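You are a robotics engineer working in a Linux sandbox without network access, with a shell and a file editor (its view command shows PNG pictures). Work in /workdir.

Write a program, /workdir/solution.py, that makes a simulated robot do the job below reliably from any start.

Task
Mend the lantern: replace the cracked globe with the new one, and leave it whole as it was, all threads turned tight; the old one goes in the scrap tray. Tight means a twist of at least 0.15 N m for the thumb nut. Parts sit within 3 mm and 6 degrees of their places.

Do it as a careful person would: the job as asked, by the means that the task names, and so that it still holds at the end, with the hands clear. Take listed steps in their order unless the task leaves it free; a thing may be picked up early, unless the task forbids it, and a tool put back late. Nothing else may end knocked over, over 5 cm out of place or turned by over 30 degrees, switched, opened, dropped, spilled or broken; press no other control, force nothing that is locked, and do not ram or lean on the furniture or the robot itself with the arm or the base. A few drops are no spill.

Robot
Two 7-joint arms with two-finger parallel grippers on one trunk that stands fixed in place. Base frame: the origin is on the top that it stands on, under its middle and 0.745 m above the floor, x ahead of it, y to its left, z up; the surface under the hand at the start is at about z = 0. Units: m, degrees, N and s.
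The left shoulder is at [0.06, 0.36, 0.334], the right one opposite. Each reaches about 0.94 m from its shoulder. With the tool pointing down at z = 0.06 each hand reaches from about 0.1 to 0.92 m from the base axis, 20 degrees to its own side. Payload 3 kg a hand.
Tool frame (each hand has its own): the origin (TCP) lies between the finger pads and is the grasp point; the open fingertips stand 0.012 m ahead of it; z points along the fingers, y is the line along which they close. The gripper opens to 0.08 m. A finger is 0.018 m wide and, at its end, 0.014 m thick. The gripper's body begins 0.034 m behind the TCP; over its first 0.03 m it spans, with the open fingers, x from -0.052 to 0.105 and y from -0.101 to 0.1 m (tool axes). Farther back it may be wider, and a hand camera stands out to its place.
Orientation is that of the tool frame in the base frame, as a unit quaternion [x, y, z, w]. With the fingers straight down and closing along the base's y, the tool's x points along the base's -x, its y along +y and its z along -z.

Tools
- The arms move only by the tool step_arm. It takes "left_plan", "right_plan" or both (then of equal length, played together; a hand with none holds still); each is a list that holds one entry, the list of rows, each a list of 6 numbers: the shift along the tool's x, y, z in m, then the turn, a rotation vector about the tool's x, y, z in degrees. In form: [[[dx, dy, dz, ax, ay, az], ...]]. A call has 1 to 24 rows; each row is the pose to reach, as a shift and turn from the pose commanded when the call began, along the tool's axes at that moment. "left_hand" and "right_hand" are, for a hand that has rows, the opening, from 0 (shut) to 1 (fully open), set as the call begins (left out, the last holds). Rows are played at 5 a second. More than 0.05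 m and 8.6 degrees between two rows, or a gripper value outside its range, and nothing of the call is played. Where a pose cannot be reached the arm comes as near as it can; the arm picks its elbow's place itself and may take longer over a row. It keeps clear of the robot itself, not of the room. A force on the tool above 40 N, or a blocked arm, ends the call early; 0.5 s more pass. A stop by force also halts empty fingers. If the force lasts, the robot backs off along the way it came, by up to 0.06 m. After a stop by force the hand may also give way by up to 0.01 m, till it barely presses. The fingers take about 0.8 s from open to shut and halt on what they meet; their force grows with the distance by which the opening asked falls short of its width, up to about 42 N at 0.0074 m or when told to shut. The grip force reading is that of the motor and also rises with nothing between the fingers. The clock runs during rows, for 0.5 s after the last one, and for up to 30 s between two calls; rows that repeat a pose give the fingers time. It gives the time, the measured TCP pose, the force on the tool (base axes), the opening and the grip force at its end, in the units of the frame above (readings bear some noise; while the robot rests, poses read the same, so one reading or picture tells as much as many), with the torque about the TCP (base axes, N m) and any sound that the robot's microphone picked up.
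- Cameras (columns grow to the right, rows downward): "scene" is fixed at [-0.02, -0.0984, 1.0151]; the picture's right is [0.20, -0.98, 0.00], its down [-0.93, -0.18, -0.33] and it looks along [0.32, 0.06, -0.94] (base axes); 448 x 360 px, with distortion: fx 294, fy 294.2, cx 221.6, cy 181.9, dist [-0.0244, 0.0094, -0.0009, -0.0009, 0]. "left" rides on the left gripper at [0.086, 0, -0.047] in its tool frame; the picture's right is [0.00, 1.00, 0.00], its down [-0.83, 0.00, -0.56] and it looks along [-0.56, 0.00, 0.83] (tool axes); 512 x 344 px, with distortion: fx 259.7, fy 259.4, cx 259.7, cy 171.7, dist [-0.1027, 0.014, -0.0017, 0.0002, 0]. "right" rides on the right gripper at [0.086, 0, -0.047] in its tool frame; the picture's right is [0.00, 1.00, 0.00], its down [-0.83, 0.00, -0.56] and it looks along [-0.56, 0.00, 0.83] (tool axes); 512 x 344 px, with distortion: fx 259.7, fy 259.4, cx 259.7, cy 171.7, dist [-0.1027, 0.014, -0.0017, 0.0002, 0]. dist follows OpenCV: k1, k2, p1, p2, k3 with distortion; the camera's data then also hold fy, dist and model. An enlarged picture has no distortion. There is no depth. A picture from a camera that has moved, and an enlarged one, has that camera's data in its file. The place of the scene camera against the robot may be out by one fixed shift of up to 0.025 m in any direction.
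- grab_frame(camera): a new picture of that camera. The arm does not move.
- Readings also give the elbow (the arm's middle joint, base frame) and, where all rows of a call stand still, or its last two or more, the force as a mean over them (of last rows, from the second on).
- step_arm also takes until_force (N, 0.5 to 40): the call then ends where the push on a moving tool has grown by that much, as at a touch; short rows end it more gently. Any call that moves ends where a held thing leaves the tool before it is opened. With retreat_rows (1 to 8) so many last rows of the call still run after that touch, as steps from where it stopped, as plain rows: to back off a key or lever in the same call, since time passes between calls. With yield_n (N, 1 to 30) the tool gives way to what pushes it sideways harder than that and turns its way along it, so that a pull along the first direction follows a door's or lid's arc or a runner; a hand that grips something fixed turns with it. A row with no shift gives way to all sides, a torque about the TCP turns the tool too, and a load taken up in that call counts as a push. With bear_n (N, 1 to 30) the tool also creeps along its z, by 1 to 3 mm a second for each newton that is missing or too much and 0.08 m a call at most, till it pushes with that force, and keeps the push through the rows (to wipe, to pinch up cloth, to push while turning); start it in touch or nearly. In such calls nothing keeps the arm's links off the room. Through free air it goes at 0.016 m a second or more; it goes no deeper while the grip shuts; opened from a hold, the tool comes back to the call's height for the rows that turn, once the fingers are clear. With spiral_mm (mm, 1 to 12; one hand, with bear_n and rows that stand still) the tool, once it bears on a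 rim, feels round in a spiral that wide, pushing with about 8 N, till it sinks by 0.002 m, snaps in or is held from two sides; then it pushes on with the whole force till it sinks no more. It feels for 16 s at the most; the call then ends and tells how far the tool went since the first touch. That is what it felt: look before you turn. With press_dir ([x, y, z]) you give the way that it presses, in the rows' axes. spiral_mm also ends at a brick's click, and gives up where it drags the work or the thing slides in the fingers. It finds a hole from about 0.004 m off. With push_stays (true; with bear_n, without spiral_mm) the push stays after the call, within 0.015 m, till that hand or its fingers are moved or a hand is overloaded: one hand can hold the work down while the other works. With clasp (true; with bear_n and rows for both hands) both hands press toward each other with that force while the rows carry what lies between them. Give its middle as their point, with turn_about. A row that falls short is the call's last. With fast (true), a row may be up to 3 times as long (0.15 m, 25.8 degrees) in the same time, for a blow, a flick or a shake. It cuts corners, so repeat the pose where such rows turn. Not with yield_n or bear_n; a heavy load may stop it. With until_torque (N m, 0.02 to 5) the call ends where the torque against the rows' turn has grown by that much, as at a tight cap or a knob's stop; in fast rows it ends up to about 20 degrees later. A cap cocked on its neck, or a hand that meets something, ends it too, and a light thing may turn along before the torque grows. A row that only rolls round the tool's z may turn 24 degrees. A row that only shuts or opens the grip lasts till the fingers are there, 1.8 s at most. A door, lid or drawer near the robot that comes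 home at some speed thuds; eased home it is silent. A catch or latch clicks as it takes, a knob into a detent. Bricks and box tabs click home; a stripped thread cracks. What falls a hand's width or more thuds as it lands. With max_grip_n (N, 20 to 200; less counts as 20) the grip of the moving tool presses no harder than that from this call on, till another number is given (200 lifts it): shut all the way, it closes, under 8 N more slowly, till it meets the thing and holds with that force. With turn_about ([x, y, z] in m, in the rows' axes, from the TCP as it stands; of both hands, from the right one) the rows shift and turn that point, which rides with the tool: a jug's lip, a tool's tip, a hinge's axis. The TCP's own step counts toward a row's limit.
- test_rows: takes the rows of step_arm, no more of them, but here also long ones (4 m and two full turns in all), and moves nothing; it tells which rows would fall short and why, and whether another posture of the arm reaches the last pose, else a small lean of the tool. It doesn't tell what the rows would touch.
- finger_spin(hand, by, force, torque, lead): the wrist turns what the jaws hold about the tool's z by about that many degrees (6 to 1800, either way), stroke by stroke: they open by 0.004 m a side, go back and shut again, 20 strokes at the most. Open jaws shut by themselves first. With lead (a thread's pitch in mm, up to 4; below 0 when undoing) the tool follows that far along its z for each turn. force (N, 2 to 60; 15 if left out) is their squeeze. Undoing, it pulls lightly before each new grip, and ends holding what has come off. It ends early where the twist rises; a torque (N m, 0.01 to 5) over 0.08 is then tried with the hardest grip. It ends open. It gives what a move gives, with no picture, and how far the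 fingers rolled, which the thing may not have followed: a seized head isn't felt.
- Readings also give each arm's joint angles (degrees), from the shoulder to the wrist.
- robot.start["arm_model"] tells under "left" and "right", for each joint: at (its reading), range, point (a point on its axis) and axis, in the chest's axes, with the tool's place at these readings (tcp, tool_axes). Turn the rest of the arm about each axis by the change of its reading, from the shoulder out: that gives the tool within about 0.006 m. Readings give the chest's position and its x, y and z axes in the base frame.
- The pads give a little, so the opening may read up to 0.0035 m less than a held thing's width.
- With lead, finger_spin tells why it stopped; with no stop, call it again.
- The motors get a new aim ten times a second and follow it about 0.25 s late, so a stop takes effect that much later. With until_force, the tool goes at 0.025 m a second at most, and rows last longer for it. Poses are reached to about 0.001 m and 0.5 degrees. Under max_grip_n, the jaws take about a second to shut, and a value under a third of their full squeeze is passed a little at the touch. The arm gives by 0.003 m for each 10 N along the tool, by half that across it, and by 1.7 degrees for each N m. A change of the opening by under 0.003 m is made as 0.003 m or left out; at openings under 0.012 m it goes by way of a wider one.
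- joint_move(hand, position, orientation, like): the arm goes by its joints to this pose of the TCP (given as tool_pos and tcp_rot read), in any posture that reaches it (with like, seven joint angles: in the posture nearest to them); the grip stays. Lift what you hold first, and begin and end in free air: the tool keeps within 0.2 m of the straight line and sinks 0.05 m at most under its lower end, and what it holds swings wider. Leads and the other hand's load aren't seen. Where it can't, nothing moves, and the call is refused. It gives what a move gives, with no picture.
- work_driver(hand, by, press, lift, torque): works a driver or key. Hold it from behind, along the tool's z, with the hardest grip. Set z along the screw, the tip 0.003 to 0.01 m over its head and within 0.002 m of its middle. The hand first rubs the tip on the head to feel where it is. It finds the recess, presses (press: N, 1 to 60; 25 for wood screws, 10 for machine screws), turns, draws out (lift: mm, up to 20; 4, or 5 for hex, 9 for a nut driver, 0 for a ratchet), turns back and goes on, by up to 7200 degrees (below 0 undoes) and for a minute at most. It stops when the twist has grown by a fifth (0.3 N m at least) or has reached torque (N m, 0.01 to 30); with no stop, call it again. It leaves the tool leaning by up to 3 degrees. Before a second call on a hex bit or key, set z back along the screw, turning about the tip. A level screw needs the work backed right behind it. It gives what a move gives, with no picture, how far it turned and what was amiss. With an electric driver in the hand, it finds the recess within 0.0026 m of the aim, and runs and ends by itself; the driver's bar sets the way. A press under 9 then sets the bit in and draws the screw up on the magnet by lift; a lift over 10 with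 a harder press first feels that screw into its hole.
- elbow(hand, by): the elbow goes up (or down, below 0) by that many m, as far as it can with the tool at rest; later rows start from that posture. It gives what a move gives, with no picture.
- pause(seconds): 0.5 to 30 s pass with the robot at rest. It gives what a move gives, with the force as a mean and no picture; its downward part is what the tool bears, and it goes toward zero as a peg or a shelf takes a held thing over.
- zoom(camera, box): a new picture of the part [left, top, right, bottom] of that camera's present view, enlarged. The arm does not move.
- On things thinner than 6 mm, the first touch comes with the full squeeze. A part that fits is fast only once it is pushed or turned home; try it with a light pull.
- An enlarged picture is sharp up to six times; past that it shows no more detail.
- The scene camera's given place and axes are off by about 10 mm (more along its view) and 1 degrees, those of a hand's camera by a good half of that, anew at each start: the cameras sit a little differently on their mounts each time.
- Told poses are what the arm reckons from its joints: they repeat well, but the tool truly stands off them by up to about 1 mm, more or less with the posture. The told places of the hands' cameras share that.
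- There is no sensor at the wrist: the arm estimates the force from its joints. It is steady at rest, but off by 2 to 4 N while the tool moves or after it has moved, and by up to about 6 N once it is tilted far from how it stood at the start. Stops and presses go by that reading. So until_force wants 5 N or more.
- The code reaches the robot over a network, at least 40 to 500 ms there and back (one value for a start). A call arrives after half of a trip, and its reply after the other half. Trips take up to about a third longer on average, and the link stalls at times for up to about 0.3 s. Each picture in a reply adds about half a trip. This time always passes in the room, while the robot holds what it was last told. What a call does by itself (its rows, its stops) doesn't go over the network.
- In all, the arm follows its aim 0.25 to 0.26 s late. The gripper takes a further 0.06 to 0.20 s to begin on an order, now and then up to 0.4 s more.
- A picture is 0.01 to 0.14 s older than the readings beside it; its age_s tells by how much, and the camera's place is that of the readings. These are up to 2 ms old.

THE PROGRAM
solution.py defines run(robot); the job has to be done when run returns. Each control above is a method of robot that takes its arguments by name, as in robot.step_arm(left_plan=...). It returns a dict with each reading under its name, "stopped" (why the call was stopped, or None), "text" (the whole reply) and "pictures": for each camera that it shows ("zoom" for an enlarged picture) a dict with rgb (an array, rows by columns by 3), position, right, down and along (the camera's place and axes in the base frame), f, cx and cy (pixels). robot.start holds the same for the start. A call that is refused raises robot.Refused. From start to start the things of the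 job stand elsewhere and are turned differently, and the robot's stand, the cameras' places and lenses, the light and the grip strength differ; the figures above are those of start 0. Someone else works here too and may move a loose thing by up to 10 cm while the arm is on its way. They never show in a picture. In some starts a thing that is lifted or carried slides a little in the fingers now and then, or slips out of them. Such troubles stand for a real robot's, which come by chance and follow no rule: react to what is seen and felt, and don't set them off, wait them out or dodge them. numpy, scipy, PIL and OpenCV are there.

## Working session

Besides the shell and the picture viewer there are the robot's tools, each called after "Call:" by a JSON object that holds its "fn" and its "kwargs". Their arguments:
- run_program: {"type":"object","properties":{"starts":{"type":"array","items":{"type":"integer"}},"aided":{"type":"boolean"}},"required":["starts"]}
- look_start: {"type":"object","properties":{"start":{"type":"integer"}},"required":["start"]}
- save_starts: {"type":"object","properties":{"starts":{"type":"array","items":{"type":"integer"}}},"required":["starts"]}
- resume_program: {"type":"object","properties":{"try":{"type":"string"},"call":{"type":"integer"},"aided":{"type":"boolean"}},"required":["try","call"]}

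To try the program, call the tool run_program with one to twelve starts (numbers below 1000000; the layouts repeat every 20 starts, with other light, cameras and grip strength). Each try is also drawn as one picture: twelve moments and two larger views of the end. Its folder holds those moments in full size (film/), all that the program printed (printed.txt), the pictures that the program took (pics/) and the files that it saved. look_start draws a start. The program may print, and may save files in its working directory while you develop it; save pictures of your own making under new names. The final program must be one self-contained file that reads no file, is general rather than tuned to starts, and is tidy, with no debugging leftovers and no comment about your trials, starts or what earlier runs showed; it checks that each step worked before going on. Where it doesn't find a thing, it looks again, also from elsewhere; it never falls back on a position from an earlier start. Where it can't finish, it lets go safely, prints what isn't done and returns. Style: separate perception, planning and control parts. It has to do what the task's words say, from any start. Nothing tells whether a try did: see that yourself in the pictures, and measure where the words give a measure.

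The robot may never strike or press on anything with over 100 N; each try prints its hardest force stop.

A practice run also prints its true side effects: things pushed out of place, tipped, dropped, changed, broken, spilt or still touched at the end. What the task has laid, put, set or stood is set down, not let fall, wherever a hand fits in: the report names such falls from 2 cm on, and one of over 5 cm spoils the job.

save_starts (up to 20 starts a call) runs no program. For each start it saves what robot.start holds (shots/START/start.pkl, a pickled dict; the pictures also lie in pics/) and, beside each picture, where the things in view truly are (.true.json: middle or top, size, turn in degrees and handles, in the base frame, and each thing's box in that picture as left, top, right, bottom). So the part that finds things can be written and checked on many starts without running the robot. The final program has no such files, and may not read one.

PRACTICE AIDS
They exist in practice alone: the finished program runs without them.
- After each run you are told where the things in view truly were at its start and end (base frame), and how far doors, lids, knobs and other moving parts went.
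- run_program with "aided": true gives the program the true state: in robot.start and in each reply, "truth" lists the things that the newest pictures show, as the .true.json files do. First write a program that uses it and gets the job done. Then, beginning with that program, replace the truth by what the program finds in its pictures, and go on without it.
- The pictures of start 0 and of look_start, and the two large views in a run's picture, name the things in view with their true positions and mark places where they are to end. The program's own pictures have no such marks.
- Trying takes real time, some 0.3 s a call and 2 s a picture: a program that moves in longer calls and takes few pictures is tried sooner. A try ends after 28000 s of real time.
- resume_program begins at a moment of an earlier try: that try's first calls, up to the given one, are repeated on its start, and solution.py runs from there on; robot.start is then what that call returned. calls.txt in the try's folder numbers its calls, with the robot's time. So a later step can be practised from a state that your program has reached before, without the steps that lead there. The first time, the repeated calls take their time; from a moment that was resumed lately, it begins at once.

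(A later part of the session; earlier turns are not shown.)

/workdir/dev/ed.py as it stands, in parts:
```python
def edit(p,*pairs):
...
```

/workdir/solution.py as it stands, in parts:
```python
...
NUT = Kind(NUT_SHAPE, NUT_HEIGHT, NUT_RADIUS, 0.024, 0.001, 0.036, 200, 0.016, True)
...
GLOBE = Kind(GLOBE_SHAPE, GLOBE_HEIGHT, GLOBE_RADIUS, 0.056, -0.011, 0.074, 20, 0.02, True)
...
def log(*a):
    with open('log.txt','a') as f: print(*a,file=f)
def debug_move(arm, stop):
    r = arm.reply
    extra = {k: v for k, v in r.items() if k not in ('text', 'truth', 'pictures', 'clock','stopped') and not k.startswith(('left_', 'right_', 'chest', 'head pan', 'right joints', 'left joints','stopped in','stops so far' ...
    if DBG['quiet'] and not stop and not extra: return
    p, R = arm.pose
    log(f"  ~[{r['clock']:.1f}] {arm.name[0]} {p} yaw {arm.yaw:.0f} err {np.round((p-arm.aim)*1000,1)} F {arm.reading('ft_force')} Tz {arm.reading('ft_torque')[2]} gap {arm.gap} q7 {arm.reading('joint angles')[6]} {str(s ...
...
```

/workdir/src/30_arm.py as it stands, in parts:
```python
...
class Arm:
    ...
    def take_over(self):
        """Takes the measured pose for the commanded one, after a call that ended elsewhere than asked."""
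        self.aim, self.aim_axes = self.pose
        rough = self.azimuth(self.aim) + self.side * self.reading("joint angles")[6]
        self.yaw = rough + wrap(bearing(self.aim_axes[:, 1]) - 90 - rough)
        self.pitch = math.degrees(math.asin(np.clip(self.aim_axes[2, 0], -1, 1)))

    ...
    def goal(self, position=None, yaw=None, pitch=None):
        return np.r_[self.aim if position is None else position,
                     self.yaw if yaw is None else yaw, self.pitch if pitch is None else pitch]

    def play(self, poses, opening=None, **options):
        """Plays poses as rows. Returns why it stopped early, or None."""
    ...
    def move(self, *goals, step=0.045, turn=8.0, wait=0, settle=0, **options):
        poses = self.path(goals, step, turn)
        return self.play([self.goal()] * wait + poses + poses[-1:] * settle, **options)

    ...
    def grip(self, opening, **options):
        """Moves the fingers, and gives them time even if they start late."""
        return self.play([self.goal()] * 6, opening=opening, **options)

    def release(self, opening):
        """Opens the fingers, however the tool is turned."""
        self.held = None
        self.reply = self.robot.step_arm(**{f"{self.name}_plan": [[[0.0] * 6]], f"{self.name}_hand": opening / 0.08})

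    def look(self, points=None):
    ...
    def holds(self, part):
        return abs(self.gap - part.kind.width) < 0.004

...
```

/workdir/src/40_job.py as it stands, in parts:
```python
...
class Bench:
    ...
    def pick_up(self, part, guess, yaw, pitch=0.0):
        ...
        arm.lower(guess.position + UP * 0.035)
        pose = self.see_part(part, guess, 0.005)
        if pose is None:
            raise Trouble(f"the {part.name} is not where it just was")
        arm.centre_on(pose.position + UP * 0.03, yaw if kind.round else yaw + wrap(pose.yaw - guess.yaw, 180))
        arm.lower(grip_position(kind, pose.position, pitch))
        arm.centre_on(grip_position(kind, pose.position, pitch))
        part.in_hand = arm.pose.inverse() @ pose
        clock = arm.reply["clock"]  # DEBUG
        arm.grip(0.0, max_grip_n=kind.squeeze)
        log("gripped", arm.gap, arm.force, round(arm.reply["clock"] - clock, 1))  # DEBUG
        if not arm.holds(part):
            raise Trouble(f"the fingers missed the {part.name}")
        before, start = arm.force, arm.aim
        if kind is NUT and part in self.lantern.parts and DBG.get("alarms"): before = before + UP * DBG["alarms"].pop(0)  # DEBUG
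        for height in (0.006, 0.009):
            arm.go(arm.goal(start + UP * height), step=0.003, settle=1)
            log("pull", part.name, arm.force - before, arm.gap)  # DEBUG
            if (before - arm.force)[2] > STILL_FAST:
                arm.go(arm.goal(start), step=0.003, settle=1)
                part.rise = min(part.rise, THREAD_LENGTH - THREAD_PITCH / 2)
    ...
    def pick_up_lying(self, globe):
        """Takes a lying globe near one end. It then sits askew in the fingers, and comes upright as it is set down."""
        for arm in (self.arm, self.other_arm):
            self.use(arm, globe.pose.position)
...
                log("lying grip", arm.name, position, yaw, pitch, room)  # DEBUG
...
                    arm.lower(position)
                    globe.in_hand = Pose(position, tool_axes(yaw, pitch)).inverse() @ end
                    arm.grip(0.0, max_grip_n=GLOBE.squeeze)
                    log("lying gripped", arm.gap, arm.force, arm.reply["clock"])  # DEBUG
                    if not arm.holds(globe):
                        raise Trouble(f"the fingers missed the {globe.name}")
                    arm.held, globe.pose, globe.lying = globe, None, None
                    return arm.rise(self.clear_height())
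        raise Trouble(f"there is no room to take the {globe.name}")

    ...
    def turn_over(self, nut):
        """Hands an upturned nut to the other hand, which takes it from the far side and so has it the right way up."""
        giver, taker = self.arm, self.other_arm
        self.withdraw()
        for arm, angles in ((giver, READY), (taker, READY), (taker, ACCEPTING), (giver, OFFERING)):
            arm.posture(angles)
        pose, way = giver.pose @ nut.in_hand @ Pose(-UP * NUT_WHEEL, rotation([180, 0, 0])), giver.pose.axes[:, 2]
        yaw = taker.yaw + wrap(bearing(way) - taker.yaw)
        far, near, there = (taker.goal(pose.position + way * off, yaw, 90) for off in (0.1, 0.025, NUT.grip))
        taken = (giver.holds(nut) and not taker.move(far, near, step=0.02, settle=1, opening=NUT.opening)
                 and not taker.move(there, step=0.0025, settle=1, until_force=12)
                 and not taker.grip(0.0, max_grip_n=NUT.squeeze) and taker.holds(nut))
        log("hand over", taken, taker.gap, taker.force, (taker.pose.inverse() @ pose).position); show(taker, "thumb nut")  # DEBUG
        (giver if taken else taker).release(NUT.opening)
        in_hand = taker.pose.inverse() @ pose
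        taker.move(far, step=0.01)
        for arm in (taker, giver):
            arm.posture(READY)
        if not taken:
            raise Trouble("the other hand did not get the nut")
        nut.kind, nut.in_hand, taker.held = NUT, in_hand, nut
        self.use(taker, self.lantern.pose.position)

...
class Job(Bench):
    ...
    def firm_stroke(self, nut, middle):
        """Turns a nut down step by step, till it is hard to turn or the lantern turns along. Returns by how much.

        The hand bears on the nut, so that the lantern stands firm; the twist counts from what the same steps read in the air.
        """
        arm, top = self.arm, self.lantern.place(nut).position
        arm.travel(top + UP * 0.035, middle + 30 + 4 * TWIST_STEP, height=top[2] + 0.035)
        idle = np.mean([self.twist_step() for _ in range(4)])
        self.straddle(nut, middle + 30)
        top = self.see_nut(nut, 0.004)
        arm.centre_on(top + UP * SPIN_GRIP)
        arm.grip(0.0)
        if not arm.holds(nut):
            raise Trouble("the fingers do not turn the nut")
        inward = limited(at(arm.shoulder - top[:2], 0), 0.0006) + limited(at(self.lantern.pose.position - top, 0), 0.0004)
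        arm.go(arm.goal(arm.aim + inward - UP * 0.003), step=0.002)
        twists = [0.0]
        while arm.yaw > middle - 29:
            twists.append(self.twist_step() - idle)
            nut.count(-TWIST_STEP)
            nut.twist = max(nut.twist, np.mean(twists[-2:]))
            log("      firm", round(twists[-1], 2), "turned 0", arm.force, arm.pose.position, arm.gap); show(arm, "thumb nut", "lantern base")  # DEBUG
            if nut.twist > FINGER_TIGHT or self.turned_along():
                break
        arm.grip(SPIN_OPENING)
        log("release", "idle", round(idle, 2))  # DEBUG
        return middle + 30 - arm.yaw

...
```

```bash
cd /workdir && python3 - <<'E'
from dev.ed import edit
edit('src/30_arm.py',
('''        """Moves the fingers, and gives them time even if they start late."""
        return self.play([self.goal()] * 6, opening=opening, **options)

    def release(self, opening):
        """Opens the fingers, however the tool is turned."""
        self.held = None
        self.reply = self.robot.step_arm(**{f"{self.name}_plan": [[[0.0] * 6]], f"{self.name}_hand": opening / 0.08})
''','''        """Moves the fingers alone, and gives them time even if they start late."""
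        options.update({f"{self.name}_plan": [[[0.0] * 6] * 6], f"{self.name}_hand": min(opening / 0.08, 1.0)})
        self.reply = self.robot.step_arm(**options)
        debug_move(self, self.reply["stopped"])  # DEBUG
        if self.reply["stopped"]:
            self.take_over()

    def clasp(self, part):
        """Shuts the fingers on a part. Returns whether they hold it."""
        self.grip(0.0, max_grip_n=part.kind.squeeze)
        log("gripped", self.gap, self.force, self.reply["clock"])  # DEBUG
        return self.holds(part)
'''))
edit('src/40_job.py',
("""        clock = arm.reply["clock"]  # DEBUG
        arm.grip(0.0, max_grip_n=kind.squeeze)
        log("gripped", arm.gap, arm.force, round(arm.reply["clock"] - clock, 1))  # DEBUG
        if not arm.holds(part):
""","""        if not arm.clasp(part):
"""),
("""                    arm.grip(0.0, max_grip_n=GLOBE.squeeze)
                    log("lying gripped", arm.gap, arm.force, arm.reply["clock"])  # DEBUG
                    if not arm.holds(globe):
""","""                    if not arm.clasp(globe):
"""),
("""        arm.grip(0.0)
        if not arm.holds(nut):
""","""        if not arm.clasp(nut):
"""),
("""                 and not taker.move(there, step=0.0025, settle=1, until_force=12)
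                 and not taker.grip(0.0, max_grip_n=NUT.squeeze) and taker.holds(nut))
""","""                 and not taker.move(there, step=0.0025, settle=1, until_force=12) and taker.clasp(nut))
"""),
("""        (giver if taken else taker).release(NUT.opening)
""","""        (giver if taken else taker).grip(NUT.opening)
"""),
("""        nut.kind, nut.in_hand, taker.held = NUT, in_hand, nut
""","""        nut.kind, nut.in_hand, giver.held, taker.held = NUT, in_hand, None, nut
"""))
E
sed -i 's/def clasp/def shut_on/; s/\.clasp(/.shut_on(/' src/*.py; ./final.sh; sed -n '/def inspect_part/,/def see_held/p;/def pick_up_lying/,/def bring_down/p;/def fetch/,/^class Job/p' solution.py
```

```text
unused local side in __init__
unused local x in model
unused local top in model
unused local end in sight_lying
unused local ends in lying_grips
unused local others in likely_places
attr? self CELL 529
attr? self CELL 585
attr? self CELL 596
attr? found append 636
attr? found append 658
attr? found append 312
attr? self SPREAD 382
attr? found append 1118
attr? found append 1120
attr? self CELL 517
attr? self CELL 517
attr? found append 568
attr? found append 797
attr? self CELL 600
attr? self CELL 529
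attr? self CELL 529
attr? self CELL 536
attr? self CELL 566
attr? self CELL 568
attr? self CELL 582
1817 solution.py
4
    def inspect_part(self, part, guess):
        """Looks for a loose part near a guess. Returns whether it was found."""
        xy = guess.position[:2]
        self.use(self.arm_for([xy]), xy)
        yaws = sorted(usable_yaws(self.arm, xy), key=lambda yaw: part.yaw is not None and abs(yaw - part.yaw))
        if not self.hover(at(xy, CLEAR), yaws, 0, 0.01):
            return False
        pose = self.see_part(part, guess, 0.02, 90)
        if pose and part in self.nuts and part.yaw is None:     # it has fallen
            part.kind = UPTURNED_NUT if shows_boss(self.arm.look(part.hull(pose, 0.02)), pose.position) else NUT
        if pose and abs(pose.position[2] - part.kind.height - TRAY_FLOOR / 2) < 0.006:
            part.pose, part.lying = pose, None
            return True
        return part.kind is GLOBE and self.see_lying(part, xy)

    def see_lying(self, globe, xy):
        """A close look for a globe that lies on its side. Returns whether it was found."""
        view = self.arm.look(circle(at(xy, GLOBE_RADIUS), GLOBE_HEIGHT))
        found = sight_lying(view, xy)
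        middle = found.pose.carry(-UP * GLOBE_HEIGHT / 2)
        if found.support < 0.65 or (share_of(view, self.arm.wood, globe.material, middle, 0.02) or 0) < 0.6:
            return False
        globe.pose, globe.lying = upright(middle + UP * GLOBE_RADIUS), found.pose
        return True

    def likely_places(self, part, survey):
        radius = min(part.kind.radius, DOME_RADIUS)
        others = self.obstacles(part)
        places = [xy for xy in survey.blobs(part.material, 0.6 * part.kind.height, radius)
                  if all(length(xy - other.xy) > 0.8 * other.radius for other in others)]
        return (survey.white_globes() if part is self.new else []) + sorted(places, key=lambda xy: length(xy - part.pose.position[:2]))

    def find_part(self, part):
        """Looks at a loose part from above; where it is not in its place, all over the table."""
        if part.pose is not None and self.inspect_part(part, part.pose):
            return
        for xy in self.likely_places(part, self.look_round()):
            if self.inspect_part(part, upright(at(xy, part.kind.height), part.pose.yaw if part.pose else 0.0)):
                return
        raise Trouble(f"the {part.name} was not found")

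    def see_held(self, view):
    def pick_up_lying(self, globe):
        """Takes a lying globe near one end. It then sits askew in the fingers, and comes upright as it is set down."""
        for arm in (self.arm, self.other_arm):
            self.use(arm, globe.pose.position)
            for end, position, yaw, pitch in lying_grips(arm, globe.lying):
                room = self.table.clearance(hand_points(position, yaw, pitch), self.obstacles(globe))
                if room > 0.004 and self.gets_to(position, yaw, pitch):
                    arm.travel(at(position, CLEAR), yaw, pitch, CLEAR, opening=0.08)
                    arm.lower(position)
                    globe.in_hand = Pose(position, tool_axes(yaw, pitch)).inverse() @ end
                    if not arm.shut_on(globe):
                        raise Trouble(f"the fingers missed the {globe.name}")
                    arm.held, globe.pose, globe.lying = globe, None, None
                    return arm.rise(self.clear_height())
        raise Trouble(f"there is no room to take the {globe.name}")

    def bring_down(self, top, yaw, tolerance):
    def fetch(self, part, goal):
        """Gets a part straight into the hand of an arm that reaches the goal; where need be, by way of the table."""
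        for _ in range(4):
            if self.arm.held and self.arm.held is not part:
                self.park()
            if part in self.lantern.parts:
                place = self.lantern.place(part).position
                self.use(self.arm_for([place, goal]), place)
                self.find_lantern()
                self.pick_up(part, self.lantern.place(part), self.work_yaw(part))
            elif not self.arm.held:
                self.take_loose(part, goal)
            if part.kind is UPTURNED_NUT:
                self.turn_over(part)
            if reach_margin(self.arm, [goal]) < 0:
                self.park([self.other_arm])
            elif askew(part):
                self.park()
            else:
                return
        raise Trouble(f"there is no good hold on the {part.name}")

    def take_loose(self, part, goal):
        if part.pose is None:
            self.find_part(part)
        for _ in range(2):
            xy = part.pose.position[:2]
            arm = self.arm_for([xy, goal])
            self.use(arm if reach_margin(arm, [xy, goal]) > 0 else self.arm_for([xy]), xy)
            self.find_part(part)
            if length(part.pose.position[:2] - xy) < 0.02:
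                break
        if part.lying:
            return self.pick_up_lying(part)
        if part.kind is UPTURNED_NUT and not self.other_arm.mount.proven:
            self.use(self.other_arm, self.lantern.pose.position)
        xy, grip = part.pose.position[:2], self.loose_grip(part)
        if grip is None and reach_margin(self.other_arm, [xy]) > -0.02:
            self.use(self.other_arm, xy)
            grip = self.loose_grip(part)
        if grip is None:
            raise Trouble(f"there is no room to take the {part.name}")
        self.failed.append((xy, grip[0]))
        self.pick_up(part, part.pose, *grip)
        self.failed.pop()

    def turn_over(self, nut):
        """Hands an upturned nut to the other hand, which takes it from the far side and so has it the right way up."""
        giver, taker = self.arm, self.other_arm
        self.withdraw()
        for arm, angles in ((giver, READY), (taker, READY), (taker, ACCEPTING), (giver, OFFERING)):
            arm.posture(angles)
        pose, way = giver.pose @ nut.in_hand @ Pose(-UP * NUT_WHEEL, rotation([180, 0, 0])), giver.pose.axes[:, 2]
        yaw = taker.yaw + wrap(bearing(way) - taker.yaw)
        far, near, there = (taker.goal(pose.position + way * off, yaw, 90) for off in (0.1, 0.025, NUT.grip))
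        taken = (giver.holds(nut) and not taker.move(far, near, step=0.02, settle=1, opening=NUT.opening)
                 and not taker.move(there, step=0.0025, settle=1, until_force=12) and taker.shut_on(nut))
        (giver if taken else taker).grip(NUT.opening)
        in_hand = taker.pose.inverse() @ pose
        taker.move(far, step=0.01)
        for arm in (taker, giver):
            arm.posture(READY)
        if not taken:
            raise Trouble("the other hand did not get the nut")
        nut.kind, nut.in_hand, giver.held, taker.held = NUT, in_hand, None, nut
        self.use(taker, self.lantern.pose.position)

    def recover(self):
        """After a trouble: gets the hand back into free air, and notes where a lost part may be."""
        arm, part, slipped = self.arm, self.arm.held, isinstance(self.trouble, Slip)
        self.trouble = None
        if slipped:
            arm.held, part.pose, part.yaw = None, upright(at(arm.pose.position, part.kind.height)), None
        elif not part and arm.gap > 0.01:
            arm.grip(arm.gap + 0.008)
        arm.escape(self.clear_height())
        if slipped:
            arm.grip(part.kind.opening)
            if length((part.pose.position - self.lantern.place(part).position)[:2]) < 0.02:
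                self.see_on_lantern(part)


class Job(Bench):
```

```bash
cd /workdir && ls && wc -l solution.py src/*.py && awk 'length>135{print FILENAME": "FNR": "length}' solution.py && cat final.sh
```

```text
__pycache__
build.sh
candidate_039.py
dev
final.sh
mont.py
montage.py
my
pics
proven_028.py
proven_039.py
runs
shots
solution.py
src
src_old
src_v1
src_v2
src_v3
src_v4
src_v5
src_v6
start0
  1817 solution.py
   114 src/00_head.py
   286 src/10_view.py
    85 src/12_shapes.py
   178 src/15_find.py
   166 src/20_plan.py
   227 src/30_arm.py
   806 src/40_job.py
  3679 total
solution.py: 419: 139
solution.py: 824: 137
solution.py: 1319: 139
solution.py: 1596: 139
#!/bin/bash
# final.sh: tidy build without debug hooks
python3 - <<'P'
import glob,re
parts=[''.join(l for l in open(f) if not l.rstrip().endswith('# DEBUG')).strip('\n') for f in sorted(glob.glob('src/*.py'))]
open('solution.py','w').write('\n\n\n'.join(parts)+'\n')
P
python3 -m py_compile solution.py && python3 dev/lint.py solution.py; grep -n "DBG\|debug\|log(\"\|show(\|truth\|open(" solution.py; wc -l solution.py; awk 'length>135' solution.py | wc -l
```

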